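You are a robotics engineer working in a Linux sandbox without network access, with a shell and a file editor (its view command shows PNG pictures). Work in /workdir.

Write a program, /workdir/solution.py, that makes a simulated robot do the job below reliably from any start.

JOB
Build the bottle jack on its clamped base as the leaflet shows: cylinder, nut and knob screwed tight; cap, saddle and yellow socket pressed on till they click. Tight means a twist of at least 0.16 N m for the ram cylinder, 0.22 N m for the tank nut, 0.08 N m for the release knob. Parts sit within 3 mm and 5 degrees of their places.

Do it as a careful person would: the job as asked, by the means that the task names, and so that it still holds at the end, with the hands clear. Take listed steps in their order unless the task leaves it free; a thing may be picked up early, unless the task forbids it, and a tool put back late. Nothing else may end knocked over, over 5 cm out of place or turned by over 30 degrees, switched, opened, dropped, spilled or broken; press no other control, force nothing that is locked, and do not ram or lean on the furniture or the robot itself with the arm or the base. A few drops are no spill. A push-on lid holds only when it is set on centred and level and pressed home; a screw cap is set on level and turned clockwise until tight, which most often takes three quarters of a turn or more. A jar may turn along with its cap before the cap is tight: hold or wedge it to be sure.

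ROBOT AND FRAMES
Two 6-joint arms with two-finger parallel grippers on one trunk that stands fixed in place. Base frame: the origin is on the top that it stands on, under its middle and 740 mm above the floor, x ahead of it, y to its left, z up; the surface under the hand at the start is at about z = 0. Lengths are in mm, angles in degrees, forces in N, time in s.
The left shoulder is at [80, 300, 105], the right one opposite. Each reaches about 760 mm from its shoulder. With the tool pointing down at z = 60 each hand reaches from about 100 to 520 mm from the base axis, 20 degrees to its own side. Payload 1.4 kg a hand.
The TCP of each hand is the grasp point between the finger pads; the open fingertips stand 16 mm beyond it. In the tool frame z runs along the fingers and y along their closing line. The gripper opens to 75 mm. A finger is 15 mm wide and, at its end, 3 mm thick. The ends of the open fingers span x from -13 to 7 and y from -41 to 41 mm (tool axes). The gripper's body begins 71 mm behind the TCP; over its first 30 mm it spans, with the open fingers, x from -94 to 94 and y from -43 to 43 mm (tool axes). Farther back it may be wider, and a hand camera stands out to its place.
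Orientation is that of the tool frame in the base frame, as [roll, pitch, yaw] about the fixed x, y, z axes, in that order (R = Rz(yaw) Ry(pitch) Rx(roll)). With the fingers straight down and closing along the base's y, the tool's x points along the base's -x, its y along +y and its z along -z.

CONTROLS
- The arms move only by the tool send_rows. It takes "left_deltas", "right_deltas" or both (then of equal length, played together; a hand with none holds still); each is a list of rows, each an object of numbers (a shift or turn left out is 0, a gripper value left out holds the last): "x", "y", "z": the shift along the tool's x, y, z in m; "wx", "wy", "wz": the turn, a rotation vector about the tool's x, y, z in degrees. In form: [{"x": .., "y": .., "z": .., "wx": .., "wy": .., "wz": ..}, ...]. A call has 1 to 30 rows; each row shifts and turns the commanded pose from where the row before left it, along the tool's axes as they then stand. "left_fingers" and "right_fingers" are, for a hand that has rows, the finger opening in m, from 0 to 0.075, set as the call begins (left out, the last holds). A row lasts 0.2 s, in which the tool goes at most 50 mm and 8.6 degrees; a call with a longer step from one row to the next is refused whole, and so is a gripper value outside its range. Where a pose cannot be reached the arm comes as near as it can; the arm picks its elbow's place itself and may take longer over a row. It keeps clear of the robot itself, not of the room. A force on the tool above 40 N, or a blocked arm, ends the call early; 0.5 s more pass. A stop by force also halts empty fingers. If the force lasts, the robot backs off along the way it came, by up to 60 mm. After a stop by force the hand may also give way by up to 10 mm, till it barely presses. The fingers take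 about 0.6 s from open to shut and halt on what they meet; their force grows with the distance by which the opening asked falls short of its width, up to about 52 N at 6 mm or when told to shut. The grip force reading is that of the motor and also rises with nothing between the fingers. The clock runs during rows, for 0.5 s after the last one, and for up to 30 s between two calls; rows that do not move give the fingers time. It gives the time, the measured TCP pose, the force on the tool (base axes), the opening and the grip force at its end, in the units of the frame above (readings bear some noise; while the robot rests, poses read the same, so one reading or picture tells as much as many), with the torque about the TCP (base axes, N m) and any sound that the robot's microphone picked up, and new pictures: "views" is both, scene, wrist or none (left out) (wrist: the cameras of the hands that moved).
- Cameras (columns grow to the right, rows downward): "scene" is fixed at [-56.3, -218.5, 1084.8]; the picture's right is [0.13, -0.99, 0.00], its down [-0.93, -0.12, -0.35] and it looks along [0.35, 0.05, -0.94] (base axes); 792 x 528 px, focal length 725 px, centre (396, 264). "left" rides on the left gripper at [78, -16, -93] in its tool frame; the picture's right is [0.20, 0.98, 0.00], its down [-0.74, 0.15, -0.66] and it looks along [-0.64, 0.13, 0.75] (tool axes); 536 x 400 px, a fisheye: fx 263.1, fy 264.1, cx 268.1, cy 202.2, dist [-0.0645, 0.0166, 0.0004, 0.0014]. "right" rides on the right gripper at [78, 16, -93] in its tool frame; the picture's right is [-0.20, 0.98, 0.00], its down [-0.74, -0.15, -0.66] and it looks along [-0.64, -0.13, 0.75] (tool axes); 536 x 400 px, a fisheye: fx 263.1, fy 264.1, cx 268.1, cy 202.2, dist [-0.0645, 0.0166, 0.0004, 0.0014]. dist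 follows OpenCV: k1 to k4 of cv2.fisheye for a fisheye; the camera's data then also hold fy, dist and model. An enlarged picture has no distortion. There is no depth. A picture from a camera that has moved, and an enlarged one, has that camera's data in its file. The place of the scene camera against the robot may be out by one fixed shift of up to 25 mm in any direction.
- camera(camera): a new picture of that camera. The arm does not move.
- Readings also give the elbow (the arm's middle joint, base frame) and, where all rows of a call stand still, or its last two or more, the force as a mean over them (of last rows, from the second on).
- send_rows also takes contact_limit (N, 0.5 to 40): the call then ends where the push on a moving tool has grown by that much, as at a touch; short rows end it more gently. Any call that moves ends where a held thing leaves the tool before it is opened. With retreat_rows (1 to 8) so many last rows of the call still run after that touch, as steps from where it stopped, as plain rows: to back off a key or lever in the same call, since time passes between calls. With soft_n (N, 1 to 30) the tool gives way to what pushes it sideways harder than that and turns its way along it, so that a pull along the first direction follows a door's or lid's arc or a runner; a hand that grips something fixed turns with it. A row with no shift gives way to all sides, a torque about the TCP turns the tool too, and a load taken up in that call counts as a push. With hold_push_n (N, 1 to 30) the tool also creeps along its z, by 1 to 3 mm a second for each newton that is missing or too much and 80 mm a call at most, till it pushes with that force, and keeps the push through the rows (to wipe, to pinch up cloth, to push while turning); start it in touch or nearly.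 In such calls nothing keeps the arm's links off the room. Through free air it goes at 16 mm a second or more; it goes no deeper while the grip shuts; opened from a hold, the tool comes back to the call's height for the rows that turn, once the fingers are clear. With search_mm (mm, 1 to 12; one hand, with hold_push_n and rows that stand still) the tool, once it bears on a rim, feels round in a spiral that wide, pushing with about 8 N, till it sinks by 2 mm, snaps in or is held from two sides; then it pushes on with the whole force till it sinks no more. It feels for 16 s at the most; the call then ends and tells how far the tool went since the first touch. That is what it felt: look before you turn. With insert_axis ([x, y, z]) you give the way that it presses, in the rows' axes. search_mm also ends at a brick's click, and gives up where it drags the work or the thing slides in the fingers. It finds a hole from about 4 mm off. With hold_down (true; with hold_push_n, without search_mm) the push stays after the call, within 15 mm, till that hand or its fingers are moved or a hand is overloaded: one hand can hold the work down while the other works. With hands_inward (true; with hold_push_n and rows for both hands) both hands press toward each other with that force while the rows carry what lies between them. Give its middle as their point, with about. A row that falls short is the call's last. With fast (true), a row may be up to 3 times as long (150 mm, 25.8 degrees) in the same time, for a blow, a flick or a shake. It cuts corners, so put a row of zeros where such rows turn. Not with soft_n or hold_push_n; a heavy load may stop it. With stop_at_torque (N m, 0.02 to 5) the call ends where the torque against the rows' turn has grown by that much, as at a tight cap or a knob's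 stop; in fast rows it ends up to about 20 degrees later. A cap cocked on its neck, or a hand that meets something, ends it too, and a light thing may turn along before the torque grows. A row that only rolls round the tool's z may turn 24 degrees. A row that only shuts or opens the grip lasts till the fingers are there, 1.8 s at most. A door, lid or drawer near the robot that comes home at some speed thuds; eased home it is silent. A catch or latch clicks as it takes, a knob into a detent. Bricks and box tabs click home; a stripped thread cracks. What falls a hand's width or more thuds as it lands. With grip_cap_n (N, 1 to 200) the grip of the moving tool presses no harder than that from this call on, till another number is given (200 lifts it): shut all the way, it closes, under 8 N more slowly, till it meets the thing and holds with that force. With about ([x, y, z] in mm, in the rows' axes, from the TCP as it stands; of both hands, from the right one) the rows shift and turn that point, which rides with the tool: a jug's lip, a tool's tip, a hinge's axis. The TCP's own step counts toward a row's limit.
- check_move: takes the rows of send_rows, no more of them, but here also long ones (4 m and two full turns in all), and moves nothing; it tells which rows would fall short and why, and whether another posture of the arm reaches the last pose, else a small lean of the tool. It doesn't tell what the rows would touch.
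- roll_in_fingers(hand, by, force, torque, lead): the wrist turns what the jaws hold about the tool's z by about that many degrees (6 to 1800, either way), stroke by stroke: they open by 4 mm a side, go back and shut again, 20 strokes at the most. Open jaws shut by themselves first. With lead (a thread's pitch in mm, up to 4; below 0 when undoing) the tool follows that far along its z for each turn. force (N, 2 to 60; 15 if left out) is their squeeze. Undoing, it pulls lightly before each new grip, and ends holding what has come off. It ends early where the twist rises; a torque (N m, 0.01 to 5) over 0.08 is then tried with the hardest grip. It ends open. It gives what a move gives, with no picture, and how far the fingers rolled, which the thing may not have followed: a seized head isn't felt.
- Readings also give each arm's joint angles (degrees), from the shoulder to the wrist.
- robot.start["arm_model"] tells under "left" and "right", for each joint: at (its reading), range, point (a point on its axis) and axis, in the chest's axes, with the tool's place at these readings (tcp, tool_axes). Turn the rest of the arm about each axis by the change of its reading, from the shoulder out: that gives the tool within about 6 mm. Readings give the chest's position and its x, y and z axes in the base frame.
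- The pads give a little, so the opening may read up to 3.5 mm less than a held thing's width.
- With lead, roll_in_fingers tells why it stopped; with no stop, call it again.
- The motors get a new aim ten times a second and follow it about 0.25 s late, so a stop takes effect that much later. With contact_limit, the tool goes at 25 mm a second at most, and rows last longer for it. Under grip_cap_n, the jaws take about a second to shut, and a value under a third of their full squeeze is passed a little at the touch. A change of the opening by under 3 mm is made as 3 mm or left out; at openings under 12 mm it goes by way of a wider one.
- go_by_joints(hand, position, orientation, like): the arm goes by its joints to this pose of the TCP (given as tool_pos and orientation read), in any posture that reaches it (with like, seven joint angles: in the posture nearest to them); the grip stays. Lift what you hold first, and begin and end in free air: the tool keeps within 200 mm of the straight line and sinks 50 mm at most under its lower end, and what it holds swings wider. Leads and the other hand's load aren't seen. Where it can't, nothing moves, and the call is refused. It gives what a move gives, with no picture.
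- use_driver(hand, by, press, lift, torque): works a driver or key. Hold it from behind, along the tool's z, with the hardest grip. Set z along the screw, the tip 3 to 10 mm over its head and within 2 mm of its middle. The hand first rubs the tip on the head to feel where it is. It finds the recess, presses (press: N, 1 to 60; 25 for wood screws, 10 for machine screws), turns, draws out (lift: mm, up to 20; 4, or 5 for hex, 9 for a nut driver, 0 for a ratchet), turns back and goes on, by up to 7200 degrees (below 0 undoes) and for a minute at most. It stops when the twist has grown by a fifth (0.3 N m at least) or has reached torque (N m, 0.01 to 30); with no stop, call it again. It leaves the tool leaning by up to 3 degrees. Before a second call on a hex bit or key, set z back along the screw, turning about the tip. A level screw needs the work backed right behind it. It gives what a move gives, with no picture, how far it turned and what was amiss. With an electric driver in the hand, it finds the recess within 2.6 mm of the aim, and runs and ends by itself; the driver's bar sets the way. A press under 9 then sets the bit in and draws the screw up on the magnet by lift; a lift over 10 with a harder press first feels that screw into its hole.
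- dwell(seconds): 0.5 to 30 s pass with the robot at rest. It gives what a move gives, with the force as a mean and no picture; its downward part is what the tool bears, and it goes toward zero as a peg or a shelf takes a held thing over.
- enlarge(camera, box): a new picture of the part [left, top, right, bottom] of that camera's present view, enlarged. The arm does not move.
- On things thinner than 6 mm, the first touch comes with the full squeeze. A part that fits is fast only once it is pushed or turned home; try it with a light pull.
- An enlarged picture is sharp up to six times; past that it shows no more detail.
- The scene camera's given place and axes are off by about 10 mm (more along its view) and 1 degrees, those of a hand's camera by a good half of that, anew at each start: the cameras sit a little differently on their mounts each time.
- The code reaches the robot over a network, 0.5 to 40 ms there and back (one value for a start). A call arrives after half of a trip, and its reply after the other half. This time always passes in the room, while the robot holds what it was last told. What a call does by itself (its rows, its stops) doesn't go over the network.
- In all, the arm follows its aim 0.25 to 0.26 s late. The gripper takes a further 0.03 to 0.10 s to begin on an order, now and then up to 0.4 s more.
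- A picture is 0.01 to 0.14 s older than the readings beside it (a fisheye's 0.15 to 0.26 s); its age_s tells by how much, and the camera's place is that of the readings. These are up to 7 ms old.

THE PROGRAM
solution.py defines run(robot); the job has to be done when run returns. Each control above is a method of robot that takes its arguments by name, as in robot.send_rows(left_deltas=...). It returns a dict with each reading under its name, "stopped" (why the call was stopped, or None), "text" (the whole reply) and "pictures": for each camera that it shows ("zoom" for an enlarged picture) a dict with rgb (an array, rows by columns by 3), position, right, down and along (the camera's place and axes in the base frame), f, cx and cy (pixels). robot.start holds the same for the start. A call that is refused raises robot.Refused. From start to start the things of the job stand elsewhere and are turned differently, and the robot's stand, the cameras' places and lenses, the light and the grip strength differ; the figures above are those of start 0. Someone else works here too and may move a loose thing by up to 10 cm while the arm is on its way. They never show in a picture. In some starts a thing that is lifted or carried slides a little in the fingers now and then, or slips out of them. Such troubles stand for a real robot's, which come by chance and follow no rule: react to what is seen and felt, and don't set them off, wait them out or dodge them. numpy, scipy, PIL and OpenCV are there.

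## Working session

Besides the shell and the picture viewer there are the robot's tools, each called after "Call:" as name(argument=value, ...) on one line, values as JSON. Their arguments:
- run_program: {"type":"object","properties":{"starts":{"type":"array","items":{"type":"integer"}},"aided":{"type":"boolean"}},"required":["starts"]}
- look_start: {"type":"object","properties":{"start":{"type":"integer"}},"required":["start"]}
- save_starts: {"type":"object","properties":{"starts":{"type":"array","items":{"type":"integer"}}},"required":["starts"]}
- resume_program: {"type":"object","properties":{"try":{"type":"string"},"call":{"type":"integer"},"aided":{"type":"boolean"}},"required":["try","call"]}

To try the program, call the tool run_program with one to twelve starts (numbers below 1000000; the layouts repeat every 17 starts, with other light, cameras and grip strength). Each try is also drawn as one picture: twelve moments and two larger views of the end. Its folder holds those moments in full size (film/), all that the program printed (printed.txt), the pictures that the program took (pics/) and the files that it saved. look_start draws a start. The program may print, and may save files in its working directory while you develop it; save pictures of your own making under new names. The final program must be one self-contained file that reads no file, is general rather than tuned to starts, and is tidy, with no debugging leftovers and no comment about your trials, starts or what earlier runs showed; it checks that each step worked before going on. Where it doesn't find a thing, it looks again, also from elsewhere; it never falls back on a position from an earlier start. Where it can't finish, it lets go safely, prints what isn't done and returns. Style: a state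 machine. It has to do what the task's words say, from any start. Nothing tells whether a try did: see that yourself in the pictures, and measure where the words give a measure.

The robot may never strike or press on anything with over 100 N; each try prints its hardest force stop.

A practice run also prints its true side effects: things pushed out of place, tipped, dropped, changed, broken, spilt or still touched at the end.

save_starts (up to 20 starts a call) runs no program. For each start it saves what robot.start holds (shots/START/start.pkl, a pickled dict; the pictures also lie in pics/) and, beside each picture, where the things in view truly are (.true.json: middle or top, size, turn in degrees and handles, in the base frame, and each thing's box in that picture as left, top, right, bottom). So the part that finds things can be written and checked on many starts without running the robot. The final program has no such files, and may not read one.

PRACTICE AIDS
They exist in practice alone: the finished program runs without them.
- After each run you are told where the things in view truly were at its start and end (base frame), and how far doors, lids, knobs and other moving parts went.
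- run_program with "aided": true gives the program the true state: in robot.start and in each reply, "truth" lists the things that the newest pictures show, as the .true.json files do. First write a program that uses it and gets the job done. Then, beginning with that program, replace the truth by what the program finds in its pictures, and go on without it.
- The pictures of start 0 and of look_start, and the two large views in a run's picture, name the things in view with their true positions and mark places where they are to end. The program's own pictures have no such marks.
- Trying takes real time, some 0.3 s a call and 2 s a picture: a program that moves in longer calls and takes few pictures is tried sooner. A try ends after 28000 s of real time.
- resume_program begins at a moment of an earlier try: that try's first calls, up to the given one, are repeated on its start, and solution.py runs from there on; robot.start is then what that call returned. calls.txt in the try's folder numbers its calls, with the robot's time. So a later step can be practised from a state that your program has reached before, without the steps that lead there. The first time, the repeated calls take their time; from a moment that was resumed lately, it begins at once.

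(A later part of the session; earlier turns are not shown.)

```bash
cd /workdir; cat src/0_doc.py src/l_job.py src/e_models.py src/z_run.py
```

```text
"""Builds the bottle jack on its clamped base, in the leaflet's order.

The robot finds the base, calibrates its arms and cameras against it, and finds
the parts by fitting their shapes to enlarged pictures. Each part is then taken,
carried to its seat, screwed tight or pressed till it clicks, and checked by eye.
`Job`, at the end of this file, is the state machine that leads through the steps.
"""
# ---------------------------------------------------------------------------
# The state machine. Each state does its step and names the next one; a step
# that does not work out raises a Setback, which leads to `recover`.
# ---------------------------------------------------------------------------

PATIENCE = 12      # setbacks or fresh starts for one part


@contextlib.contextmanager
def excused():
    """Report a setback and go on."""
    try:
        yield
    except Setback as why:
        print(why)


class Job:
    def __init__(self, robot):
        self.cell = Cell(robot)
        self.finder = Finder(self.cell)
        self.name, self.legs, self.seat, self.tight, self.failed = None, [], None, False, None
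        self.setbacks, self.starts = collections.Counter(), collections.Counter()

    def run(self, state):
        while state is not None:
            log("STATE", state.__name__, self.name)  # dev
            try:
                state = state()
            except (Setback, np.linalg.LinAlgError) as why:
                print(f"{state.__name__}: {why}")
                log("SETBACK", state.__name__, why)  # dev
                self.failed = self.failed if state == self.recover else state
                self.setbacks[self.name] += 1
                state = self.recover if self.setbacks[self.name] < PATIENCE else self.finish

    def park(self):
        for arm in self.cell.arms.values():
            arm.park()

    def wake(self):
        for arm in self.cell.arms.values():
            arm.rise(300)
        self.park()
        return self.find_jack

    def find_jack(self):
        if "jack" not in self.cell.things and not self.finder.search(380 * EX, 330, 10):
            raise Setback("the jack's base is not to be seen")
        self.cell.sight_jack("scene")
        return self.calibrate

    def calibrate(self):
        for arm in self.cell.arms.values():
            if not self.cell.calibrate(arm):
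                raise Setback(f"the {arm.hand} hand's camera does not see the jack's base")
        return self.survey

    def survey(self):
        self.park()
        self.finder.search(self.cell.rig.jack()[:3, 3], 380, 14)
        self.cell.absent = set(self.cell.missing())
        return self.next_part

    def next_part(self):
        self.name = next((name for name in PARTS if name not in self.cell.built), None)
        self.legs, self.tight, self.cell.clicked, self.cell.tried = [], False, False, []
        snapshot(self.cell, str(self.name))  # dev
        return self.locate if self.name else self.finish

    def from_seat(self, T):
        """How far a pose lies beside and above the seat of the part in hand."""
        x, y, z = apply(inv(self.cell.rig.jack()), T[:3, 3]) - PARTS[self.name].seat
        return math.hypot(x, y), z

    def locate(self):
        cell, name = self.cell, self.name
        self.starts[name] += 1
        if self.starts[name] > PATIENCE:
            return self.finish
        cell.absent.discard(name)
        self.finder.recheck(cell.shoot("scene", np.vstack([around(T[:3, 3], 90) for T in cell.things.values()])))
        return self.plan if not cell.missing() and self.finder.locate(name) else self.seek

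    def seek(self):
        """Look for what has been moved or dropped: first near its last place, then all over."""
        cell, finder = self.cell, self.finder
        for name in cell.missing():
            if name in cell.missing() and name in finder.last_seen:
                finder.search(finder.last_seen[name][:3, 3] * (1, 1, 0), 140, 5)
        if self.name in cell.missing():
            finder.search(cell.rig.jack()[:3, 3], 420, 10)
        for name in set(cell.missing()) - {self.name}:
            cell.things[name] = finder.last_seen[name]
        if self.name in cell.missing():
            self.setbacks[self.name] += 2
            finder.refuted.clear()
            raise Setback(f"the {self.name} is not to be seen")
        return self.locate

    def plan(self):
        self.legs, worth = plan_legs(self.cell, self.name, makeshift=False)
        if worth < -10:
            self.legs, _ = max((self.legs, worth), plan_legs(self.cell, self.name, makeshift=True), key=lambda plan: plan[1])
        if not self.legs:
            raise Setback(f"no hand can get at the {self.name}")
        self.cell.tried += [hold.tool() for hold in self.legs[0]]
        return self.take

    def take(self):
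        cell, hold = self.cell, self.legs[0][0]
        take(cell, self.name, hold)
        self.tight = False
        self.finder.refuted.clear()
        if hold.sweep:
            self.seat = find_seat(cell, hold.arm.hand, self.name)
            return self.fasten
        lift(cell, hold.arm, hold.lift)
        return self.carry

    def carry(self):
        hold = self.legs[0][1]
        if self.legs[1:]:
            set_down(self.cell, hold)
            return self.locate
        self.cell.clicked = False
        self.seat = set_on(self.cell, self.name, hold)
        return self.fasten

    def fasten(self):
        part, (taken, hold) = PARTS[self.name], self.legs[0]
        if part.pitch:
            screw(hold.arm, self.seat, hold.sweep, 0 if taken.sweep else 360 * part.stop / part.pitch - 180)
            self.tight = True
        elif part.clicks:
            click(self.cell, hold.arm, self.seat)
        let_go(self.cell, hold.arm)
        return self.check

    def check(self):
        """See that the part sits right. If it does not, or is not fastened yet, it is taken again."""
        cell, name, seen = self.cell, self.name, False
        fastened = self.tight if PARTS[name].pitch else cell.clicked or not PARTS[name].clicks
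        for off in find_on_seat(cell, name, self.legs[0][1].arm.hand if self.legs else None):
            seen = True
            if not fastened:
                break
            if sits_right(name, off):
                cell.built.append(name)
                return self.next_part
        self.starts[name] += 1
        if seen:
            return self.plan if self.starts[name] <= PATIENCE else self.finish
        self.finder.strike(name)
        return self.locate

    def recover(self):
        """Free the hands, whatever has happened, and take the step up again."""
        cell, name = self.cell, self.name
        cell.call("dwell", seconds=1)
        if name is None:
            return self.failed
        for arm in cell.arms.values():
            if arm.held and not arm.grips(name):
                self.finder.last_seen[name], self.finder.empty_holders[name] = arm.tool() @ arm.grip, 2
                arm.held, arm.load = None, 0.0
            elif arm.held and self.failed == self.fasten and PARTS[name].pitch:
                let_go(cell, arm)
            elif arm.held:
                beside, above = self.from_seat(arm.tool() @ arm.grip)
                if beside < 20 and above < PARTS[name].clear + 6:
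                    lift(cell, arm, PARTS[name].clear + 6 - above)
                return self.carry if self.setbacks[name] % 2 else self.put_aside
            if arm.room() < 12:
                arm.jaws(max(arm.value("gripper_width"), jaw_opening(name, arm.width)))
                arm.withdraw()
        last = cell.things.get(name, self.finder.last_seen.get(name))
        if last is not None and self.from_seat(last)[0] < 40:
            return self.check
        if self.failed == self.take and self.setbacks[name] % 2 == 0:
            self.finder.strike(name)
        return self.locate

    def put_aside(self):
        set_down(self.cell, plan_aside(self.cell, self.legs[0][1].arm))
        return self.review

    def review(self):
        """A part that will not go on may be held up by a loose one that has left its seat."""
        under = PARTS[self.name].over
        if not under or any(sits_right(under, off) for off in find_on_seat(self.cell, under)):
            return self.locate
        self.cell.built.remove(under)
        return self.next_part

    def finish(self):
        """Leave nothing in the hands, get them clear, and say what is left to do."""
        cell = self.cell
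        for arm in cell.arms.values():
            with excused():
                if arm.held and self.from_seat(arm.tool() @ arm.grip)[0] > 20:
                    self.put_aside()
            with excused():
                if arm.held:
                    sink(arm, np.eye(4))
            with excused():
                if arm.held:
                    let_go(cell, arm)
            with excused():
                arm.park()
        left = [name for name in PARTS if name not in cell.built]
        print("Not done: " + ", ".join(left) if left else "The jack is built.")


# ---------------------------------------------------------------------------
# The things of the job. A part's origin is the middle of its foot, z is its
# axis. The jack's origin is on the table under the ram, x toward the pump.
# ---------------------------------------------------------------------------

Z_TO_X = np.array([[0, 0, 1.0], [1, 0, 0], [0, 1, 0]])
Z_TO_Y = rot(EX * -90)


def jack_shape():
    arc = 5.73 * np.array([(math.cos(a), math.sin(a)) for a in np.linspace(0, math.pi, 7)])
    solids = [
        prism(rounded(-41.6, 113.6, -57.6, 49.6, 13.5), 2.3, 16.6, smooth=True),
        Hull(prism(rounded(-40, 112, -56, 48, 12), 10, 18).corners),
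        Round(18.2, 26.6, 24.25, bore=16.43),
        Round(18.2, 33.75, 9.8, bore=4.12, at=(50, -40)),
        Round(18.2, 23.9, 10, at=(50, 34)),
        Round(23.9, 30.65, 5.71, at=(50, 34)),
        Round(30.65, 32, 5.71, 4.34, at=(50, 34)),
        Round(18.2, 59.7, 10.94, bore=6.06, at=(92, -2)),
        prism(np.vstack([arc + (0, 78.35), (0, 23.8) - arc]), -2.8, 2.8, smooth=True, frame=pose((92, 28, 0), Z_TO_X)),
    ]
    for x, heel in ((-52, -67), (124, 139)):
        solids += [prism(hexagon(12.93, (x, -34), 30), 25.25, 30.4), box(x - 19.3, x + 19.3, -43.3, -24.6, 18.2, 25),
                   Hull(box(heel - 4, heel + 4, -43, -25, 0, 18).corners)]
    return Shape(*solids)


@functools.lru_cache(maxsize=32)
def hand_shape(opening):
    """The fingers and the gripper's body in the tool frame."""
    solids = [Hull(box(-94, 5, -43, 43, -83, -60).corners), Hull(box(-73, -15, -29, 29, -200, -83).corners)]
    knee = [(6, 0.57, -11.75), (-30.4, 0.59, -11.75), (6, 7.7, -11.75), (-30.4, 7.7, -11.75)]
    tip = [(5.7, 0, 16), (-5.8, 0, 16), (5.7, 2.9, 16), (-5.8, 2.9, 16)]
    root = [(6.2, 0, -40), (-64, 0, -40), (6.2, 19.26, -40), (-64, 19.26, -40)]
    heel = [(x, y, z) for x in (6, -93) for y in (0, 24) for z in (-50, -65)]
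    for side in (1, -1):
        for corners, lines in ((knee + tip, [(1, 5), (2, 6), (3, 7), (4, 5), (4, 6), (6, 7)]),
                               (knee + root, [(2, 6)]), (root + heel, [])):
            solids.append(Hull((np.array(corners) + (0, opening / 2, 0)) * (1, side, 1), lines))
    return Shape(*solids)


def mouth(r, z, at):
    """The rim of a hole in a top face."""
    return Round(z - 0.01, z, r, at=at)


SHAPES = {
    "jack": jack_shape(),
    "knob": Shape(Round(0.5, 11.5, 3.97), Round(11.5, 14.55, 7.05), Round(14.55, 22.25, 4.5),
                  Round(22.25, 32, 11.85), Round(32, 33, 11.85, 11.05), plain=3),
    "cap": Shape(Round(0, 7.8, 9, bore=6), Round(7.8, 13.46, 9), Round(13.46, 15, 9, 7.5)),
    "seal": Shape(Round(0.2, 3.25, 29, bore=24.9)),
    "cylinder": Shape(Round(0, 7.6, 16, bore=12.47), Round(7.6, 102.2, 16, bore=12.47),
                      Round(102.2, 111.2, 16, bore=12.47), Round(111.2, 112, 16, 15.5, bore=12.47)),
    "ram": Shape(Round(0, 1.2, 10.9, 12), Round(1.2, 7, 12), Round(7, 132.8, 12), Round(132.8, 134, 12, 10.9),
                 Round(134, 140.8, 6.95), Round(140.8, 142, 6.95, 5.75), glossy=True, ring="blue"),
    "tank": Shape(Round(0.15, 99.85, 28, bore=24.92)),
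    "nut": Shape(Round(0.3, 9.6, 28, bore=16.4), prism(hexagon(43.5), 9.6, 22.7, bore=12.87)),
    "saddle": Shape(Round(0, 7.85, 15, bore=7.3), Round(7.85, 15, 15)),
    "plunger": Shape(Round(0, 1.5, 4.5, 5.95), Round(1.5, 6.5, 5.95), Round(6.5, 58.5, 5.95),
                     Round(58.5, 60, 5.95, 4.5), glossy=True, ring="dark"),
    "socket": Shape(Round(-32, 32, 9.55, bore=7.5, frame=pose((0, 0, 22.3), Z_TO_Y)), box(-9.1, -6.4, -14, 31.9, 0, 9.9),
                    box(6.4, 9.1, -14, 31.9, 0, 9.9), box(-9.1, 9.1, -14, 31.9, 9.9, 13.1)),
    "rack": Shape(box(-32, 32, -93, 93, 0, 26), mouth(7, 26, (0, -65)), mouth(13, 26, (0, -7)), mouth(16.8, 26, (0, 59))),
    "rest": Shape(box(-40, 40, -36, 36, 0, 4), box(-40, 40, -16, -8, 4, 12), box(-40, 40, 8, 16, 4, 12)),
    "stand": Shape(box(-45, 45, -32, 32, 0, 6), box(-45, -5, -32, 32, 6, 22), box(14, 38, -32, 32, 6, 12),
                   mouth(4.4, 22, (-25, 0))),
    "leaflet": Shape(Hull([(-210, -94, 6), (210, -94, 6), (210, 56, 264), (-210, 56, 264), (-210, 100, 0), (210, 100, 0),
                           (-210, -94, 0), (210, -94, 0)], [(0, 1), (1, 2), (2, 3), (3, 0)])),
}
COLOURS = {"jack": "red", "leaflet": "any", "rack": "tan", "rest": "pale", "stand": "tan", "ram": "steel",
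           "plunger": "steel", "seal": "white", "tank": "red", "socket": "yellow", "nut": "black",
           "cylinder": "steel", "saddle": "black", "cap": "black", "knob": "tan"}
TILTS = {"knob": (68, 180), "cap": (90, 180), "cylinder": (90,), "ram": (90,), "tank": (90,), "nut": (115, 180),
         "saddle": (90, 180), "plunger": (90,), "socket": (90, -90)}
# Tilts at which a part can be put down, and those at which it then comes to rest.
SETTLES = {"knob": {100: 68}, "cap": {20: 0, 105: 90}, "saddle": {25: 0, 102: 90}, "nut": {32: 0, 95: 115},
           "socket": {14: 0, -14: 0}}
BLIND_BORES = {"cap": 6.0, "saddle": 7.3}
EITHER_WAY = ("seal", "tank")
HOLDERS = {"ram": ("rack", (0, -7, 6)), "plunger": ("rack", (0, -65, 6)), "seal": ("rest", (0, 0, 12))}


def laid(name, tilt, turn):
    """A thing's pose on the table, with its middle over the origin."""
    shape, R = SHAPES[name], rot(EZ * turn) @ rot(EY * tilt) @ rot(EZ * 30 * (name == "nut"))
    low = (shape.rows[shape.rows[:, 6] == 0, :3] @ R[2]).min() if tilt else 0.0
    return pose(-R @ shape.middle * (1, 1, 0) - low * EZ, R)


@functools.lru_cache(maxsize=None)
def rest_poses(name):
    """The ways in which a thing can stand or lie on the table; the upright ones first."""
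    alike = {"jack": 360, "stand": 360, "socket": 360, "rack": 360, "rest": 180, "nut": 60}.get(name, 1)
    return [laid(name, tilt, turn) for tilt in (0, *TILTS.get(name, ()))
            for turn in range(0, 360 if tilt % 180 else alike, 12)]


def run(robot):
    job = Job(robot)
    job.run(job.wake)
```

```bash
cd /workdir; sed -n 1,75p src/i_plan.py; cat w/dev.py; cat w/exp7.py; cat w/sum; cat w/lg
```

```text
# ---------------------------------------------------------------------------
# The parts, in the leaflet's order, and how to get each to its seat
# ---------------------------------------------------------------------------

@dataclasses.dataclass(frozen=True)
class Part:
    seat: tuple          # its foot in the jack's frame, when home
    width: float         # across the grip
    band: tuple          # the heights between which it can be gripped
    heights: tuple       # where to grip it
    squeeze: float       # N
    mass: float          # kg
    clear: float         # it is free of the jack this far over the seat,
    fine: float          # the close fit begins here,
    stop: float = 0.0    # and here it meets its thread or its catch
    onto: str = "jack"   # the thing that centres it
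    over: str = ""       # the loose part that it covers
    clicks: bool = False
    pitch: float = 0.0
    torque: float = 0.0  # N m that count as tight
    lean: float = 20.0   # the favoured lean of the tool
    yaws: int = 24       # like grips around its axis


PARTS = {
    "knob": Part((50, -40, 22), 23.7, (22.5, 32), (27,), 35, 0.04, 12, 12, 7.5, pitch=1.25, torque=0.08, lean=10),
    "cap": Part((50, 34, 24), 18, (1, 13.4), (8, 10.5), 35, 0.01, 8, 8, 1.5, clicks=True, lean=10),
    "seal": Part((0, 0, 18), 58, (0, 3.4), (1.8,), 14, 0.01, 9, 9, lean=0),
    "cylinder": Part((0, 0, 18), 32, (10, 101), (70, 85), 55, 0.25, 9, 8.6, 4.5, pitch=1.5, torque=0.16),
    "ram": Part((0, 0, 18), 24, (2, 132.5), (125, 75), 50, 0.42, 112, 112, onto="cylinder", lean=30),
    "tank": Part((0, 0, 22), 56, (5, 99), (65, 80), 35, 0.25, 139, 4.6, over="seal", lean=30),
    "nut": Part((0, 0, 122), 44, (10.5, 22.5), (17.5, 19), 45, 0.15, 39, 20.5, 4.5, "ram", "tank", pitch=1.5, torque=0.22, yaws=6),
    "saddle": Part((0, 0, 152), 30, (0.5, 15), (8,), 50, 0.07, 8, 8, 1.5, "ram", clicks=True),
    "plunger": Part((92, -2, 24), 12, (39, 58), (50,), 35, 0.05, 36, 36),
    "socket": Part((92, 5, 74), 19, (22.3, 22.3), (22.3,), 50, 0.05, 10, 10, 6.5, over="plunger", clicks=True, lean=10, yaws=1),
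}
FINGERS_DOWN = np.diag([-1.0, 1.0, -1.0])
HOVER = 14.0
IMPOSSIBLE = -1000.0
GripLine = collections.namedtuple("GripLine", "frame width contact leans handicap")
Grasps = collections.namedtuple("Grasps", "poses worth widths ways")


def jaw_opening(name, width, gap=5.0):
    return min(75.0, width + 2 * gap + 6 * (name == "nut"))


def grip_lines(name, makeshift):
    """The sides from which a part can be gripped; the origin of each frame is the point to grip."""
    part, shape, leans = PARTS[name], SHAPES[name], range(-170, 186, 5 if makeshift else 10)
    if name == "socket":
        tube, mouth = np.linspace((0, -31, 22.3), (0, 31, 22.3), 80), np.linspace((-9, 0, 22.3), (9, 0, 22.3), 80)
        return ([GripLine(pose((0, y, 22.3)) @ spin(yaw), part.width, tube, leans, 0) for y in (2, 10) for yaw in (90, -90)]
                + [GripLine(spin(yaw) @ pose((-4, 0, 22.3)), 64, mouth, leans, 1) for yaw in (0, 180)])
    lines = [GripLine(pose(height * EZ), part.width, np.outer(np.linspace(*part.band, 80), EZ), leans, 0) for height in part.heights]
    if makeshift and name == "nut":
        lines.append(GripLine(pose(5 * EZ) @ spin(30), 56, np.linspace(0.3 * EZ, 9.6 * EZ, 80), leans, 2))
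    if makeshift and name in ("cap", "saddle", "plunger"):
        face = shape.middle + np.linspace(-EX, EX, 80) * (shape.high[0] - 1.5)
        lines += [GripLine(pose(shape.middle, rot(EY * 90)) @ spin(yaw), shape.high[2], face, (0,), 1) for yaw in (90, -90)]
    return lines


@functools.lru_cache(maxsize=None)
def grasps(name, makeshift):
    """Tool poses in the part's frame, the worth and width of each, and its three ways out (shifts in the tool's axes).

    The makeshift set is finer and has grips with the very fingertips, for parts that lie awkwardly.
    """
    part, shape, found = PARTS[name], SHAPES[name], []
    depths = (9.5, 13.5) if name == "seal" else (0,) if name in ("cylinder", "tank") else (0, 4, 8, 10.5)
    if makeshift:
        depths = {"seal": (9.5, 13.5, 14.4), "cylinder": (0, 6), "tank": (0, 6), "plunger": (4, 10.5, 12, 13.4)}.get(name, (2, 7, 10.5, 12.5))
    for frame, width, contact, leans, handicap in grip_lines(name, makeshift):
        length = norm(contact[-1] - contact[0])
import pickle,time,os
LOG=open('log.txt','w');T0=time.time()
np.set_printoptions(precision=2,suppress=True,linewidth=200)
cv2.setNumThreads(1)
NCALL=[0];REC=open('rec.pkl','wb')
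def log(*a): print(f'[{NCALL[0]}|{time.time()-T0:.0f}|{time.process_time():.0f}]',*[round(float(x),2) if isinstance(x,(float,np.floating)) else x for x in a],file=LOG,flush=True)
NAMES={'tank seal':'seal','jack ram':'ram','oil tank':'tank','pump plunger':'plunger','overload valve cap':'cap','release knob':'knob','ram cylinder':'cylinder','tank nut':'nut','jack saddle':'saddle','handle socket':'socket','valve stand':'stand','tube rack':'rack','seal rest':'rest','leaflet':'leaflet'}
TRUTH={}
def true_pose(t): return pose((*t['centre'][:2],t['foot_top_z'][0] if not t['tilt'] else 0),rot(EZ*(t['yaw']+30*(t['name']=='tank nut'))))
class Spy:
    def __init__(s,r):
        s.r=r;s.start=r.start;s.Refused=r.Refused;s.note(r.start)
    def note(s,r):
        for t in r.get('truth') or []: TRUTH[NAMES.get(t['name'],t['name'])]=dict(t,call=NCALL[0])
    def __getattr__(s,n):
        def f(**k):
            NCALL[0]+=1
            r=getattr(s.r,n)(**k);s.note(r);return r
        return f
def pack(p,cell):
    return dict(jpg=cv2.imencode('.png',p.rgb)[1],f=p.f,cx=p.centre[0]+.5,cy=p.centre[1]+.5,position=p.told[:3,3],right=p.told[:3,0],down=p.told[:3,1],along=p.told[:3,2],camera=p.camera,
      stance=None if p.stance is None else (p.stance.hand,p.stance.q,p.stance.play),opening=cell.arms[p.camera].value('gripper_width') if p.stance else 0)

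def keep(pic,name,fit):
    os.makedirs('ov',exist_ok=True)
    im=(255*(pic.rgb[:,:,::-1]/255.)**(1/1.4)).astype(np.uint8)
    X,_=fit.samples(fit.T)
    for u in pic.project(X): cv2.circle(im,(int(round(u[0]*16)),int(round(u[1]*16))),14,(255,255,0),-1,cv2.LINE_AA,4)
    cv2.putText(im,f'{NCALL[0]} {name} {fit.score:.2f}',(5,25),0,.9,(255,0,255),2)
    cv2.imwrite(f'ov/{NCALL[0]:04d}_{name}.jpg',im)
def trace(c,control,k):
    h='left' if 'left_deltas' in k or k.get('hand')=='left' else 'right';a=c.arms[h];r=c.reply
    pickle.dump((NCALL[0],h,a.aim,a.reading(),r.get(h+'_mean force') or r[h+'_ft_force'],r[h+'_wrist_torque'],a.load,a.held,r['stopped']),REC);REC.flush()
    T=a.tool() if a.held is None else a.tool()@a.grip
    if 'jack' in c.things: T=inv(c.things['jack'])@T
    o={q:(round(v,3) if isinstance(v,float) else v) for q,v in k.items() if q not in('left_deltas','right_deltas','insert_axis','about')}
    extra=[l for l in r['text'].split('\n') if not l.startswith(('left_','right_','chest','t:','truth','left joints','right joints'))]
    log('   >',h[0],len(k.get(h+'_deltas',[])),' '.join(f'{q.split("_")[-2 if q.endswith(("_n","_mm")) else -1]}={v}' for q,v in o.items()),r['t'],T[:3,3].round(1),'tilt',np.degrees(T[:2,2]).round(1),'F',np.array(r.get(h+'_mean force') or r[h+'_ft_force']).round(1),'L',a.lead()[:3].round(1),'Tz',r[h+'_wrist_torque'][2],'w',a.value('gripper_width'),a.value('grip_force'),*[e[:130] for e in extra])
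def snapshot(c,tag):
    r=c.rig
    pickle.dump(dict(call=NCALL[0],lenses=c.lenses,mounts=r.mounts,x=r.x,mean=r.mean,cov=r.cov,s=[(s['expect'].__name__,None if s['stance'] is None else s['stance'].__dict__,s['fit']) for s in r.sightings],things=c.things,built=c.built,truth=TRUTH,arms={h:(a.play,a.load,a.held,a.grip,a.aim) for h,a in c.arms.items()}),open(f'state_{tag}.pkl','wb'))
    log('SNAPSHOT',tag,NCALL[0])
def restore(robot,path):
    d=pickle.load(open(path,'rb'));robot.start=dict(robot.start,pictures=d['lenses']);c=Cell(robot);r=c.rig
    r.mounts,r.x,r.mean,r.cov=d['mounts'],d['x'],d['mean'],d['cov'];c.things,c.built=d['things'],d['built'];NCALL[0]=d['call'];TRUTH.update(d['truth'])
    for e,st,f in d['s']:
        s=None
        if st: s=Stance(st['hand'],st['q']);s.__dict__.update(st)
        r.sightings.append(dict(expect=getattr(r,e),stance=s,fit=f,x=None))
    for h,v in d['arms'].items(): a=c.arms[h];a.play,a.load,a.held,a.grip,a.aim=v
    return c
def keep_wide(c,p):
    os.makedirs('ov',exist_ok=True);im=p.rgb[:,:,::-1].copy();cv2.putText(im,f'{NCALL[0]}',(5,25),0,.9,(255,0,255),2);cv2.imwrite(f'ov/{NCALL[0]:04d}_wide.jpg',im);log('wide',p.camera)
def run(robot):
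    robot=Spy(robot)
    try:
        if RESUME:
            c=restore(robot,RESUME);job=Job(robot);job.cell=job.finder.cell=c;job.run(job.next_part)
        else:
            job=Job(robot);job.run(job.wake)
        log('END',job.cell.built)
    except Exception:
        import traceback;log(traceback.format_exc());print('CRASH')
#!/bin/bash
for d in /workdir/runs/$1*; do echo "== $(basename $d) $(tail -1 $d/log.txt | cut -c1-24)"; /workdir/w/lg $(basename $d)/ | sed 's/np.float64//g; s/np.int64//g' | grep -E "${2:-SETBACK|gone|Error|CHECK}" | cut -c1-${3:-150}; done
#!/bin/bash
# lg run from to
cat $(ls -d /workdir/runs/${1%/}*/log.txt | head -1) | awk -F'[[|]' -v a=${2:-0} -v b=${3:-99999} '{if($0~/^\[[0-9]+\|/)n=$2; if(n+0>=a+0&&n+0<=b+0)print}' | sed -E 's/ (right|left) joints allow.*//; s/^\[([0-9]+)\|[0-9]+\|[0-9]+\]/\1/; s/\[ +/[/g; s/ +\]/]/g' | tr -s ' ' | cut -c1-220
```

```bash
cd /workdir; ls runs | tail -15; ls runs/033*; w/lg 033_start148 0 2000 | cut -c1-170 | tail -120
```

```text
031_start140
031_start146
032_start141
032_start142
032_start143
032_start144
032_start145
032_start147
032_start148
032_start149
032_start150
032_start151
032_start152
032_start153
033_start148
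calls.txt
film
film.png
log.txt
ov
pics
printed.txt
rec.pkl
solution.py
state_None.pkl
state_socket.pkl
1038 STATE carry socket
1039 > r 22 1859.3 [93.4 3.3 94.1] tilt [-4.4 0.5] F [2.2 1.5 0.2] L [0.8 0.4 4.1] Tz -0.03 w 18.7 54.0
1040 held socket 0.81 0.73 0.82 [0.09 -0.05 -0.03 -0.11 -0.07 0.01] 0.92
1041 held socket 0.82 0.75 0.8 [-0.02 0.07 0.09 0.05 -0.01 0.03] 0.93
1042 jack right 0.7 0.55 [0.27 -0.02 -0.28 -0.09 0.02 0.01]
1043 > r 3 1861.0 [90.9 4.1 92.2] tilt [-0.1 -0.3] F [3.1 1.8 -0.] L [-0. -0.4 3.2] Tz -0.01 w 18.7 53.6
1044 > r 3 1862.1 [91.8 3.3 89.] tilt [-0.1 -0.2] F [2.3 1.6 0.1] L [-0.2 -0.4 3.4] Tz -0.01 w 18.7 53.8
1045 held socket 0.8 0.78 0.8 [-0.05 -0.02 -0.05 0.06 0.04 -0.05] 0.96
1046 jack right 0.7 0.53 [0.35 0.02 -0.09 -0.11 0.06 0.04]
1047 > r 3 1863.6 [91.8 3.4 88.3] tilt [-0.1 -0.1] F [1.6 0.9 -0.3] L [-0.2 -0.4 2.7] Tz -0.05 w 18.7 54.6
1048 > r 3 1864.7 [92.4 4.1 87.1] tilt [0. -0.2] F [1.1 0.8 0.] L [-0.9 0.4 2.6] Tz -0.05 w 18.7 54.3
1049 > r 3 1865.8 [92.5 4.1 86.5] tilt [0. -0.3] F [1.1 0.6 0.3] L [-1.3 0.4 1.9] Tz -0.06 w 18.7 54.6
1050 > r 3 1866.9 [93. 2.7 85.9] tilt [0. -0.2] F [2.2 0.8 -0.3] L [-0.5 1.3 2.5] Tz 0.01 w 18.7 54.1
1051 > r 3 1868.0 [92.8 2.6 85.9] tilt [0. -0.2] F [-0.3 -0.6 -1.5] L [0.2 2.3 2.5] Tz -0.03 w 18.7 53.5
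1052 > r 3 1869.2 [91.8 2.8 86.3] tilt [0. -0.2] F [-1.9 -1.6 -1.9] L [0.7 2.4 2.1] Tz 0.01 w 18.7 53.8
1053 > r 3 1870.3 [90.9 3.2 85.6] tilt [0.1 -0.3] F [-1.4 -1. -1.4] L [0.9 1.6 1.5] Tz -0.03 w 18.7 54.1
1054 > r 3 1871.4 [90.9 3.2 85.7] tilt [0.1 -0.3] F [-0.7 -0.8 -1.] L [1.1 0.8 1.4] Tz 0.0 w 18.7 53.7
1055 > r 3 1872.5 [90.9 3.4 85.5] tilt [0.1 -0.3] F [-0.6 -0.2 -1.2] L [0.7 0.7 1.6] Tz -0.01 w 18.7 54.1
1056 > r 3 1873.6 [90.9 3.4 85.5] tilt [0.1 -0.3] F [-0.2 -0.2 -0.7] L [0.6 -0.2 1.6] Tz 0.01 w 18.7 54.2
1057 > r 3 1874.7 [92.5 3.3 84.9] tilt [0. -0.2] F [1.3 1.7 -0.5] L [0.5 0.8 2.2] Tz -0.03 w 18.7 54.1
1058 > r 3 1875.9 [92.5 3.3 84.8] tilt [0. -0.2] F [-0.5 -0.2 -0.9] L [0.8 1.1 2.3] Tz 0.03 w 18.7 54.1
1059 > r 3 1877.0 [92.2 2.9 85.1] tilt [0. -0.2] F [-1.3 -1.4 -1.5] L [1.5 0.9 2.] Tz -0.01 w 18.7 54.0
1060 > r 3 1878.1 [91.6 3.9 84.7] tilt [0.1 -0.3] F [-0.3 -0.4 -0.5] L [0.8 1. 1.1] Tz 0.04 w 18.7 53.7
1061 > r 3 1879.2 [91.6 3.9 84.7] tilt [0.1 -0.3] F [-0.7 -0.2 -0.9] L [0.2 0.9 1.1] Tz 0.01 w 18.7 54.2
1062 > r 3 1880.3 [92. 3.7 84.] tilt [0. -0.3] F [1.5 0.6 -0.1] L [0. 0.9 1.8] Tz 0.02 w 18.7 54.1
1063 > r 3 1881.4 [92. 3.3 83.2] tilt [0. -0.2] F [2. 0.8 0.] L [-0. 1.2 1.3] Tz -0.01 w 18.7 54.1
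1064 > r 3 1882.6 [91.7 3.6 83.] tilt [0. -0.3] F [0.7 -0.1 0.1] L [-0.2 1.1 0.2] Tz 0.03 w 18.7 53.7
1065 > r 3 1883.7 [91.8 2.5 80.7] tilt [0. -0.2] F [1.2 -0.3 0.] L [0.7 1.1 1.2] Tz 0.01 w 18.7 53.7
1065 entered [0.03 -0.87 6.67] [91.74 3.37 74.04]
1066 > r 3 1884.8 [91.7 2.6 78.9] tilt [0. -0.2] F [1.2 -0. 0.4] L [0.4 1.1 0.8] Tz 0.0 w 18.7 54.5
1067 > r 3 1885.9 [91.9 2.3 76.9] tilt [0. -0.2] F [0.5 -0. 0.3] L [0.6 1.2 0.8] Tz -0.02 w 18.7 54.3
1068 > r 3 1887.0 [91.9 2.6 74.9] tilt [-0. -0.3] F [0.2 -0.2 0.2] L [0.3 1.1 0.8] Tz -0.01 w 18.7 54.5
1069 > r 3 1888.1 [92. 2.5 73.8] tilt [0. -0.3] F [1.7 0.5 1.8] L [0.2 1.3 -0.1] Tz -0.01 w 18.7 53.7
1070 > r 3 1889.2 [92. 2.5 73.6] tilt [0.1 -0.5] F [1.5 0.1 2.2] L [0.4 1.1 -2.] Tz 0.01 w 18.7 54.1
1071 > r 3 1890.4 [92. 2.6 73.5] tilt [0.1 -0.5] F [0.7 0.4 4.1] L [0.2 1.2 -3.9] Tz -0.03 w 18.7 53.8
1072 held socket 0.81 0.76 0.81 [0.08 -0.02 -0.11 0.01 -0.02 0.02] 0.94
1072 stalled [0.24 -0.66 -0.61] -0.0
1072 STATE fasten socket
1073 > r 4 1891.8 [93.4 1.8 72.8] tilt [-0.5 0.2] F [-2. -1.2 4.3] L [-3.7 -3. -10.] Tz -0.01 w 18.7 53.9
1074 > r 28 1898.0 [92.8 1.9 73.] tilt [-0.2 -0.2] F [-1.7 -0.6 1.6] L [-0.2 -1.1 -4.2] Tz 0.01 w 18.7 54.3
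1075 > r 4 1899.3 [92.2 2.5 73.4] tilt [-0.2 -0.] F [-0.2 0.1 -0.6] L [1.1 1. 0.7] Tz 0.02 w 18.7 54.2
1076 > r 6 1901.0 [93.6 1.5 72.6] tilt [-0.5 0.4] F [-0.3 0. 7.4] L [-5.7 -4.2 -13.6] Tz -0.02 w 18.7 53.8
1077 > r 28 1907.1 [92.8 2.3 73.3] tilt [-0.2 -0.] F [-0.6 -0.6 1.8] L [-0.8 -0.7 -4.6] Tz -0.01 w 18.7 53.8
1078 > r 4 1908.4 [92.5 2.5 73.5] tilt [-0.2 0.1] F [-0.8 -0.8 -0.9] L [1.4 0.8 0.8] Tz 0.01 w 18.7 53.4
1079 > r 6 1910.2 [93.7 1.6 72.4] tilt [-0.4 0.2] F [1.6 0.4 9.5] L [-7.6 -6. -17.1] Tz 0.01 w 18.7 54.4
1080 > r 29 1916.5 [93.3 3. 73.5] tilt [-0.3 -0.3] F [-0.3 -0.6 2.9] L [-1.1 -0.8 -5.1] Tz 0.03 w 18.7 54.1
1081 > r 4 1917.8 [92.8 3. 73.7] tilt [-0.3 -0.1] F [-0.4 -1. -1.7] L [1. 1. 0.9] Tz -0.01 w 18.7 53.8
1082 > r 7 1919.7 [93.9 1.5 72.2] tilt [-0.6 0.4] F [-0.8 -0.4 9.7] L [-9.8 -7.3 -20.3] Tz 0.02 w 18.7 53.7
1083 > r 30 1926.3 [92.9 2.9 73.2] tilt [-0.2 -0.3] F [0.5 -0.1 2.8] L [-1.7 -0.1 -5.] Tz 0.0 w 18.7 53.9
1084 > r 4 1927.6 [92.8 2.7 73.6] tilt [-0.2 -0.2] F [1.4 0. 0.1] L [1.2 1.1 0.5] Tz 0.0 w 18.7 53.9
1085 > r 8 1929.7 [94.4 1.3 71.9] tilt [-0.6 0.2] F [-0.8 -0.8 12.4] L [-11.5 -8.7 -23.7] Tz 0.01 w 18.7 53.9
1086 > r 4 1931.0 [94.5 1.3 71.7] tilt [-0.7 0.3] F [-1.1 -0.4 15.5] L [-13.9 -10.3 -28.8] Tz -0.02 w 18.7 53.8
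1087 > r 3 1932.1 [94.8 1.4 71.5] tilt [-0.8 0.3] F [-0.5 -0.4 16.8] L [-16.1 -12.1 -32.2] Tz 0.0 w 18.7 54.0
1088 > r 3 1933.2 [94.7 1.3 71.2] tilt [-0.7 0.2] F [0.7 -0.3 19.8] L [-18.3 -13.8 -35.5] Tz 0.01 w 18.7 54.2
1089 > r 3 1934.3 [95. 1.3 71.] tilt [-0.8 0.2] F [0.5 0.1 21.6] L [-20.6 -15.5 -39.] Tz -0.02 w 18.7 54.0
1090 > r 3 1935.5 [95.4 0.4 69.9] tilt [-0.9 0.4] F [-0.2 -0.2 22.8] L [-22.1 -17.2 -41.4] Tz 0.01 w 18.7 54.3
1091 > r 3 1936.6 [96. -0.5 68.2] tilt [-1.1 0.6] F [0.2 -0.6 24.1] L [-23.8 -18.4 -43.9] Tz 0.01 w 18.7 53.9
1092 > r 3 1937.7 [96.6 -0.6 66.] tilt [-1.4 0.9] F [0.2 0.1 26.4] L [-26.7 -19.7 -46.4] Tz 0.03 w 18.7 54.3
1093 > r 4 1939.0 [96.6 -0.6 65.5] tilt [-1.3 0.7] F [0. -0.1 30.6] L [-29.6 -21.4 -51.1] Tz -0.03 w 18.7 54.2
1094 > r 3 1940.1 [96.8 -0.9 65.1] tilt [-1.2 0.5] F [0.8 0.7 32.4] L [-31.7 -23.6 -54.4] Tz -0.03 w 18.7 53.7
1094 SETBACK fasten the socket does not click
1094 STATE recover socket
1095 > r 0 seconds=1 1941.6 [96.8 -0.9 65.1] tilt [-1.2 0.5] F [0.3 0. 32.1] L [-31.7 -23.6 -54.4] Tz 0.0 w 18.7 53.8
1096 > r 14 1944.9 [94.3 2.1 72.9] tilt [-0.2 -0.5] F [0.5 -0.2 4.2] L [-2.4 -1.5 -7.2] Tz 0.0 w 18.7 54.1
1097 > r 3 1946.0 [95.2 2. 72.7] tilt [-0.5 -0.5] F [-1.3 -0.8 3.2] L [-4.5 -3.6 -8.9] Tz 0.03 w 18.7 53.9
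1098 > r 3 1947.2 [95.7 1.1 73.1] tilt [-0.9 0.4] F [-1.1 -0.7 0.6] L [-6.6 -4.3 -4.7] Tz 0.01 w 18.7 54.1
1099 > r 4 1948.5 [96.5 -1.5 78.3] tilt [-1.2 1.1] F [-0.6 0.6 -1.9] L [-6.2 -4.7 0.8] Tz 0.02 w 18.7 54.2
1100 > r 4 1949.8 [100.9 -7.4 89.] tilt [-2.3 2.6] F [-0.1 -0.1 -1.7] L [-0. -1.3 2.1] Tz -0.02 w 18.7 54.1
1101 > r 4 1951.1 [98.6 -1.4 95.8] tilt [-1.8 1.] F [0.5 0.3 -0.8] L [0.6 0.2 2.5] Tz 0.0 w 18.7 54.0
1102 held socket 0.8 0.74 0.81 [-0.12 -0.02 0.18 -0.02 0.31 0.03] 0.93
1103 held socket 0.81 0.74 0.83 [0.02 -0.07 -0.06 -0.13 0.02 -0.01] 0.93
1103 STATE carry socket
1104 > r 4 1952.9 [94.9 4.3 96.6] tilt [-4.1 0.3] F [-2.6 -1.7 -2.7] L [0.3 1.1 1.6] Tz -0.01 w 18.7 53.9
1105 held socket 0.8 0.72 0.83 [-0.04 0.03 0.06 0.01 0. -0.01] 0.92
1106 held socket 0.8 0.73 0.83 [-0.01 -0.05 -0.03 -0.09 0.03 0.01] 0.92
1107 jack right 0.7 0.56 [-0.07 0.11 0.21 -0.1 -0.01 0.03]
1108 > r 3 1954.7 [91.1 2.5 90.7] tilt [-0.5 0.3] F [2.1 1.4 -0.7] L [0.7 0.8 2.8] Tz -0.01 w 18.7 54.2
1109 > r 3 1955.8 [91.5 3.4 89.9] tilt [-0.4 0.1] F [1.3 1.2 -0.1] L [0.9 0.2 1.9] Tz -0.02 w 18.7 54.0
1110 held socket 0.8 0.79 0.81 [-0.05 0.06 0.09 0.11 0. -0.01] 0.96
1111 jack right 0.71 0.53 [0.12 0.13 0.19 -0.1 0.06 0.04]
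1112 > r 3 1957.2 [92.7 3.7 88.5] tilt [-0.3 0.1] F [0.8 0.9 -0.1] L [0.8 1. 2.] Tz -0.01 w 18.7 54.4
1113 > r 3 1958.3 [92.7 4.2 87.] tilt [-0.3 0.] F [0.9 0.8 0.2] L [0.3 1.3 2.2] Tz -0.01 w 18.7 54.0
1114 > r 3 1959.5 [92.7 3.7 85.8] tilt [-0.3 0.1] F [2.1 1.1 0.3] L [0.6 1.4 2.1] Tz 0.02 w 18.7 54.1
1115 > r 3 1960.6 [92.5 3.6 85.8] tilt [-0.3 0.1] F [-0.7 -0.9 -1.4] L [0.6 1.8 2.1] Tz 0.0 w 18.7 53.8
1116 > r 3 1961.7 [92.7 3.2 84.9] tilt [-0.3 0.1] F [2.1 0.5 -0.1] L [0.9 2.8 1.7] Tz 0.03 w 18.7 54.2
1117 > r 3 1962.8 [92.5 3.2 85.] tilt [-0.3 0.2] F [-1.6 -1.1 -1.2] L [1.5 3.1 1.7] Tz 0.02 w 18.7 53.8
1118 > r 3 1963.9 [91.7 4.6 85.1] tilt [-0.3 0.1] F [-2.3 -1.4 -2.] L [0.5 2.8 1.5] Tz 0.0 w 18.7 53.9
1119 > r 3 1965.0 [91.6 4.3 84.4] tilt [-0.3 0.1] F [2.2 0.8 0.] L [-0.2 2.4 2.2] Tz 0.0 w 18.7 54.1
1120 > r 3 1966.1 [91.6 4.3 84.4] tilt [-0.3 0.1] F [0.6 -0. -0.7] L [-0.9 2. 2.2] Tz 0.01 w 18.7 53.7
1121 > r 3 1967.3 [91.9 2.4 83.7] tilt [-0.3 0.3] F [1.7 0.5 -0.5] L [0.2 1.9 3.] Tz 0.0 w 18.7 53.9
1122 > r 3 1968.4 [91.8 2.9 83.1] tilt [-0.3 0.2] F [0.3 0.2 -0.4] L [0.8 1.8 2.3] Tz 0.01 w 18.7 54.2
1123 > r 3 1969.5 [91.8 3. 83.] tilt [-0.3 0.2] F [1.6 0.4 1.1] L [1.5 1.6 1.1] Tz -0.01 w 18.7 53.7
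1124 > r 3 1970.6 [91.8 3. 82.8] tilt [-0.3 0.2] F [-0.7 -0.4 0.2] L [1.9 1.8 0.] Tz -0.03 w 18.7 54.0
1125 > r 3 1971.7 [92. 2.8 82.5] tilt [-0.3 0.2] F [0.1 -0. 0.9] L [2.4 2.4 -1.] Tz 0.01 w 18.7 54.0
1126 > r 3 1972.8 [92.2 3. 82.3] tilt [-0.4 0.2] F [-0.6 -0.6 1.1] L [3.1 2.3 -2.1] Tz 0.01 w 18.7 53.4
1127 > r 3 1974.0 [91.7 4.6 80.8] tilt [-0.4 0.1] F [-1.1 -0.5 0.3] L [2. 2.1 -1.9] Tz -0.02 w 18.7 53.6
1127 entered [-0.33 1.01 6.83] [91.99 3.62 73.92]
1128 > r 3 1975.1 [91.8 4.6 77.1] tilt [-0.4 0.] F [0.2 -0.2 0.2] L [2. 1.6 -0.6] Tz -0.02 w 18.7 54.5
1129 > r 3 1976.2 [91.9 4.5 75.7] tilt [-0.4 0.] F [-0.1 -0.4 0.2] L [1.8 1.3 -1.2] Tz -0.02 w 18.7 53.7
1130 > r 3 1977.3 [91.8 4.6 73.7] tilt [-0.4 0.] F [1.2 0.5 2.2] L [1.4 1.1 -1.2] Tz -0.04 w 18.7 53.9
1131 > r 3 1978.4 [91.9 4.3 73.6] tilt [-0.2 -0.3] F [0.6 0.4 2.6] L [1.5 1.3 -3.2] Tz 0.02 w 18.7 54.1
1132 > r 3 1979.5 [92. 4. 73.4] tilt [-0.1 -0.5] F [1.2 0.5 4.2] L [1.7 1.2 -5.] Tz 0.0 w 18.7 54.3
1133 held socket 0.81 0.75 0.81 [0.09 0.01 -0.07 0.08 -0.02 -0.02] 0.93
1133 stalled [0.03 0.51 -0.61] -0.0
1133 STATE fasten socket
1134 > r 4 1981.0 [93.4 3.4 72.8] tilt [-0.4 -0.4] F [0.8 -0.4 5.7] L [-5. -3.6 -10.3] Tz 0.02 w 18.7 54.4
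1135 > r 28 1987.1 [93. 3.7 73.2] tilt [-0.3 -0.4] F [1.2 0.2 2.9] L [-2.1 -0.5 -4.4] Tz -0.01 w 18.7 53.8 heard: snap
1136 > r 4 1988.4 [92.8 3.8 73.4] tilt [-0.3 -0.3] F [-1.4 -0.6 -0.4] L [0.2 1.3 0.7] Tz 0.01 w 18.7 53.9
1137 > r 3 1989.5 [93.2 3.9 73.4] tilt [-0.4 -0.4] F [0.4 -0.3 0.4] L [0.1 -0. -0.] Tz 0.01 w 18.7 53.6
1138 > r 3 cap=200 fingers=0.029 1990.8 [93.2 4. 73.4] tilt [-0.4 -0.4] F [0.8 0.1 0.8] L [-0. 0.1 -0.] Tz 0.01 w 28.6 0.1
1139 > r 7 1992.8 [95.8 7. 132.3] tilt [-3.7 10.4] F [0.1 -0.5 -1.6] L [0.2 0. 3.6] Tz 0.03 w 28.6 0.0
1139 STATE check socket
1140 jack right 0.69 0.5 [0.55 0.01 -0.38 -0.03 0.04 -0.1]
1141 sight right socket 0.82 0.89 1.0 [-0.93 -1.2 -3.85 0.63 -0.01 0.12] 0.97
1141 CHECK socket [-0.93 -1.2 -0.6 0.63 -0.01 0.12]
1141 STATE next_part socket
1141 SNAPSHOT None 1141
1141 STATE finish None
1142 > r 16 1996.8 [401.9 -150.2 323.5] tilt [31.1 22.5] F [1.1 0.4 -0.6] L [-0.1 0.2 0.3] Tz -0.04 w 28.6 0.0
1142 END ['knob', 'cap', 'seal', 'cylinder', 'ram', 'tank', 'nut', 'saddle', 'plunger', 'socket']
```

```bash
cd /workdir; for d in runs/02[4-9]_* runs/03[0-2]_*; do [ -f $d/log.txt ] || continue; echo -n "$(basename $d): "; w/lg $(basename $d)/ | awk '/STATE carry socket/{f=1} f&&/entered|stalled|SETBACK|CHECK/{print}' | sed -E 's/^[0-9]+ //; s/entered (\[[^]]*\]).*/E\1/; s/stalled (\[[^]]*\]).*/S\1/; s/CHECK socket/C/' | tr '\n' ' ' | cut -c1-260; echo; done
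```

```text
024_start100: 
024_start101: E[-0.05 0.49 8.21] S[0.07 0.88 6.88] C [-0.17 0.19 -0.89 0.13 0.18 0.19] 

025_start102: 
025_start103: 
025_start104: 
025_start105: E[-0.24 0.4 6.89] S[-0.09 0.12 6.] C [0.62 0.05 -1.19 -0.03 0.32 -0.14] 

025_start106: 
025_start107: 
026_start108: 
026_start109: E[-0.39 0.08 6.98] S[-0.81 0.07 5.07] C [0.29 1.04 -0.64 1.95 0.33 -0.24] 

026_start110: E[-0.28 0.47 6.82] S[-0.36 0.66 5.8] C [0.3 0.15 -0.91 0.14 0.56 -0.02] 

026_start111: E[0.37 1.04 7.25] S[0.65 1.91 5.54] C [1.67 -1.21 -0.17 -2.78 0.19 0.42] 

026_start112: 
026_start113: 
026_start114: E[-0.34 0.81 6.9] S[-0.26 0.57 5.59] C [-2.84 0.48 2.57 -1.52 2.49 -0.7] C [-0.2 -0.15 0.54 -2.36 0.2 -0.15] 

026_start115: E[-0.12 -0.01 7.04] S[0.04 0.18 5.6] C [0.99 -0.45 -0.19 -0.53 0.39 0.47] 

026_start116: 
026_start120: 
027_start0: 
028_start0: 
029_start117: 
029_start118: E[0.12 0.31 6.21] S[0.12 0.39 5.14] C [-0.86 0.11 -0.75 -0.04 0.73 0.08] 

029_start119: E[-0.09 -0.35 4.93] S[-0.95 -0.36 0.76] C [-0.35 0.98 -0.08 -0.43 -0.43 0.26] 

029_start121: 
029_start122: E[-0.2 -0.02 6.35] S[-0.1 0.11 5.11] C [0.17 -0.07 -0.98 0. 0.43 0.09] 

029_start123: E[0.57 -0.25 8.16] S[1.84 0.06 5.91] C [0.22 -1.59 -0.42 1.3 0.38 -0.23] 

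029_start125: E[-0.08 0.23 7.04] S[-0.08 0.25 6.45] C [-0.08 -0.03 -0.27 0.15 0.24 0.11] 

029_start127: E[-0.09 -0.24 6.95] S[-0.17 -0.14 5.54] C [0.35 0.12 -0.94 -0.03 0.34 -0.11] 

029_start129: E[0.03 0.58 7.31] S[0.12 0.7 5.56] C [0.52 -0.08 -0.51 0.02 0.26 0.09] 

029_start130: E[0.18 0.56 6.89] S[-0.18 1.03 5.82] C [0.53 1.43 -0.87 3.41 0.49 -0.32] 

029_start133: E[0.41 -0.01 7.62] S[0.45 0.29 6.56] C [0.19 -0.16 -0.23 -0.41 0.05 -0.01] 

029_start137: E[-0.58 0.81 7.33] S[-0.67 0.9 5.99] C [1.5 0.42 -0.56 -0.91 0.62 0.34] 

030_start202: SETBACK carry dropped E[-0.66 0.23 7.09] S[-0.72 0.14 4.61] C [0.07 1.36 -0.62 2.73 0.72 -0.05] 

030_start206: E[-0.02 -0.06 6.94] S[-0.26 -0.13 5.53] C [-0.65 0.25 -0.39 -0.21 0.2 -0.1] 

030_start208: E[-0.72 0.09 7.04] S[-0.52 0.2 5.94] C [0.84 1.12 -1.04 2.58 -0.88 -0.25] 

030_start214: E[0.74 0.03 6.79] S[0.77 0.51 -0.33] SETBACK fasten the socket does not click SETBACK carry the socket has slid too far in the fingers E[0.39 0.24 6.94] S[0.37 0.19 7.07] C [0.52 -0.17 -0.41 -0.15 0.29 0.29] 

031_start124: E[0.86 0.03 6.8] S[0.3 0.59 6.4] C [0.45 -0.41 -0.29 -0.24 0.27 0.5] 

031_start126: E[0.37 -0.23 7.82] S[0.88 -0.16 6.11] C [-1.11 -0.1 0.04 -1.06 0.05 0.24] 

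031_start128: E[0.36 1.02 7.35] S[0.46 1.05 6.89] C [1.47 -0.34 -0.38 -0.92 0.22 0.01] 

031_start131: E[-0.42 0.38 6.81] S[-0.45 0.37 6.92] C [0.06 0.87 -0.77 1.66 0.56 -0.28] 

031_start132: E[0.11 0.33 6.75] S[0.22 0.57 5.74] C [-0.01 -0.38 -0.08 -0.7 0.44 0.52] 

031_start134: E[0.39 0.15 7.56] S[0.19 0.24 6.96] C [0.27 -0.2 -0.65 0.21 0.24 -0.08] 

031_start135: E[-0.2 -0.11 6.94] S[-0.24 -0.21 6.11] C [-3.89 0.5 4.17 -1.58 2.23 -0.19] C [-1.18 -0.01 0.06 -2.24 0.16 0.55] 

031_start136: 
031_start138: E[-0.19 0.07 6.83] S[-0.26 -0.15 6.62] C [-2.84 0.73 2.27 -0.11 2.21 -0.5] 

031_start139: E[-0.57 0.15 6.93] S[-0.54 0.04 6.31] C [-5.15 0.6 3.99 -0.69 3.12 -0.7] C [-0.8 -0.12 0.39 -2.27 -0.09 -0.05] 

031_start140: E[0.45 -0.49 7.34] S[0.58 -0.65 5.87] C [0.65 -1.5 -0.49 0.6 0.58 -0.16] 

031_start146: E[-0.05 0.03 7.02] S[0.09 0.39 6.31] C [-2.87 -1.26 1.92 -1.23 2.17 0.48] 

032_start141: E[0.38 0.18 7.37] S[0.38 0.2 7.36] C [-0.33 -0.17 -0.18 0.56 0.3 0.1] 

032_start142: E[0.19 0.43 7.31] S[0.09 0.67 6.8] C [-0.15 -0.88 -0.49 -1.9 0.23 -0.03] 

032_start143: E[-0.08 0.07 7.41] S[-0.08 -0.11 5.85] C [1.13 -0.06 0.13 -0.57 0.19 0.24] 

032_start144: E[-0.36 0.66 6.86] S[-0.73 0.19 6.45] C [0.04 1.05 -0.38 2.33 0.55 -0.41] 

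032_start145: E[0.54 0.91 7.36] S[0.26 2.06 5.47] C [1.51 -0.5 -0.26 -0.76 0.19 0.2] 

032_start147: E[0.03 -0.19 6.85] S[0. 0.13 5.75] C [-4.56 0.54 4.14 -1.86 2.62 -0.46] C [-0.53 -0.09 0.42 -2.53 -0.06 -0.44] 

032_start148: E[-0.21 0.09 9.54] S[-0.46 0.07 9.37] S[0.87 -1.33 -0.54] SETBACK fasten the socket does not click E[0.86 -0.79 6.98] S[0.64 -1.47 -0.7] SETBACK fasten the socket does not click CHECK plunger [-0.36 -0.34 0.11 -0.91 0.4 0.02] E[-0.04 0.19 6.75] S[-0.14 0.4 6.3

032_start149: E[0.1 -0.1 6.8] S[0.3 0.01 6.6] C [0.56 -0.04 -0. -0.52 0.01 0.09] 

032_start150: E[0.52 0.28 8.39] S[0.37 0.62 5.83] C [0.59 -0.1 -0.01 -0.4 0.09 -0.04] 

032_start151: E[0.44 -0.49 7.09] S[0.37 -0.37 6.6] C [0.78 -0.45 -0.65 0.47 0.02 -0.05] 

032_start152: E[0.29 0.19 6.99] S[0.34 0.42 6.3] C [-0.52 0.01 -0.77 -0.36 0.4 0.43] 

032_start153: 
```

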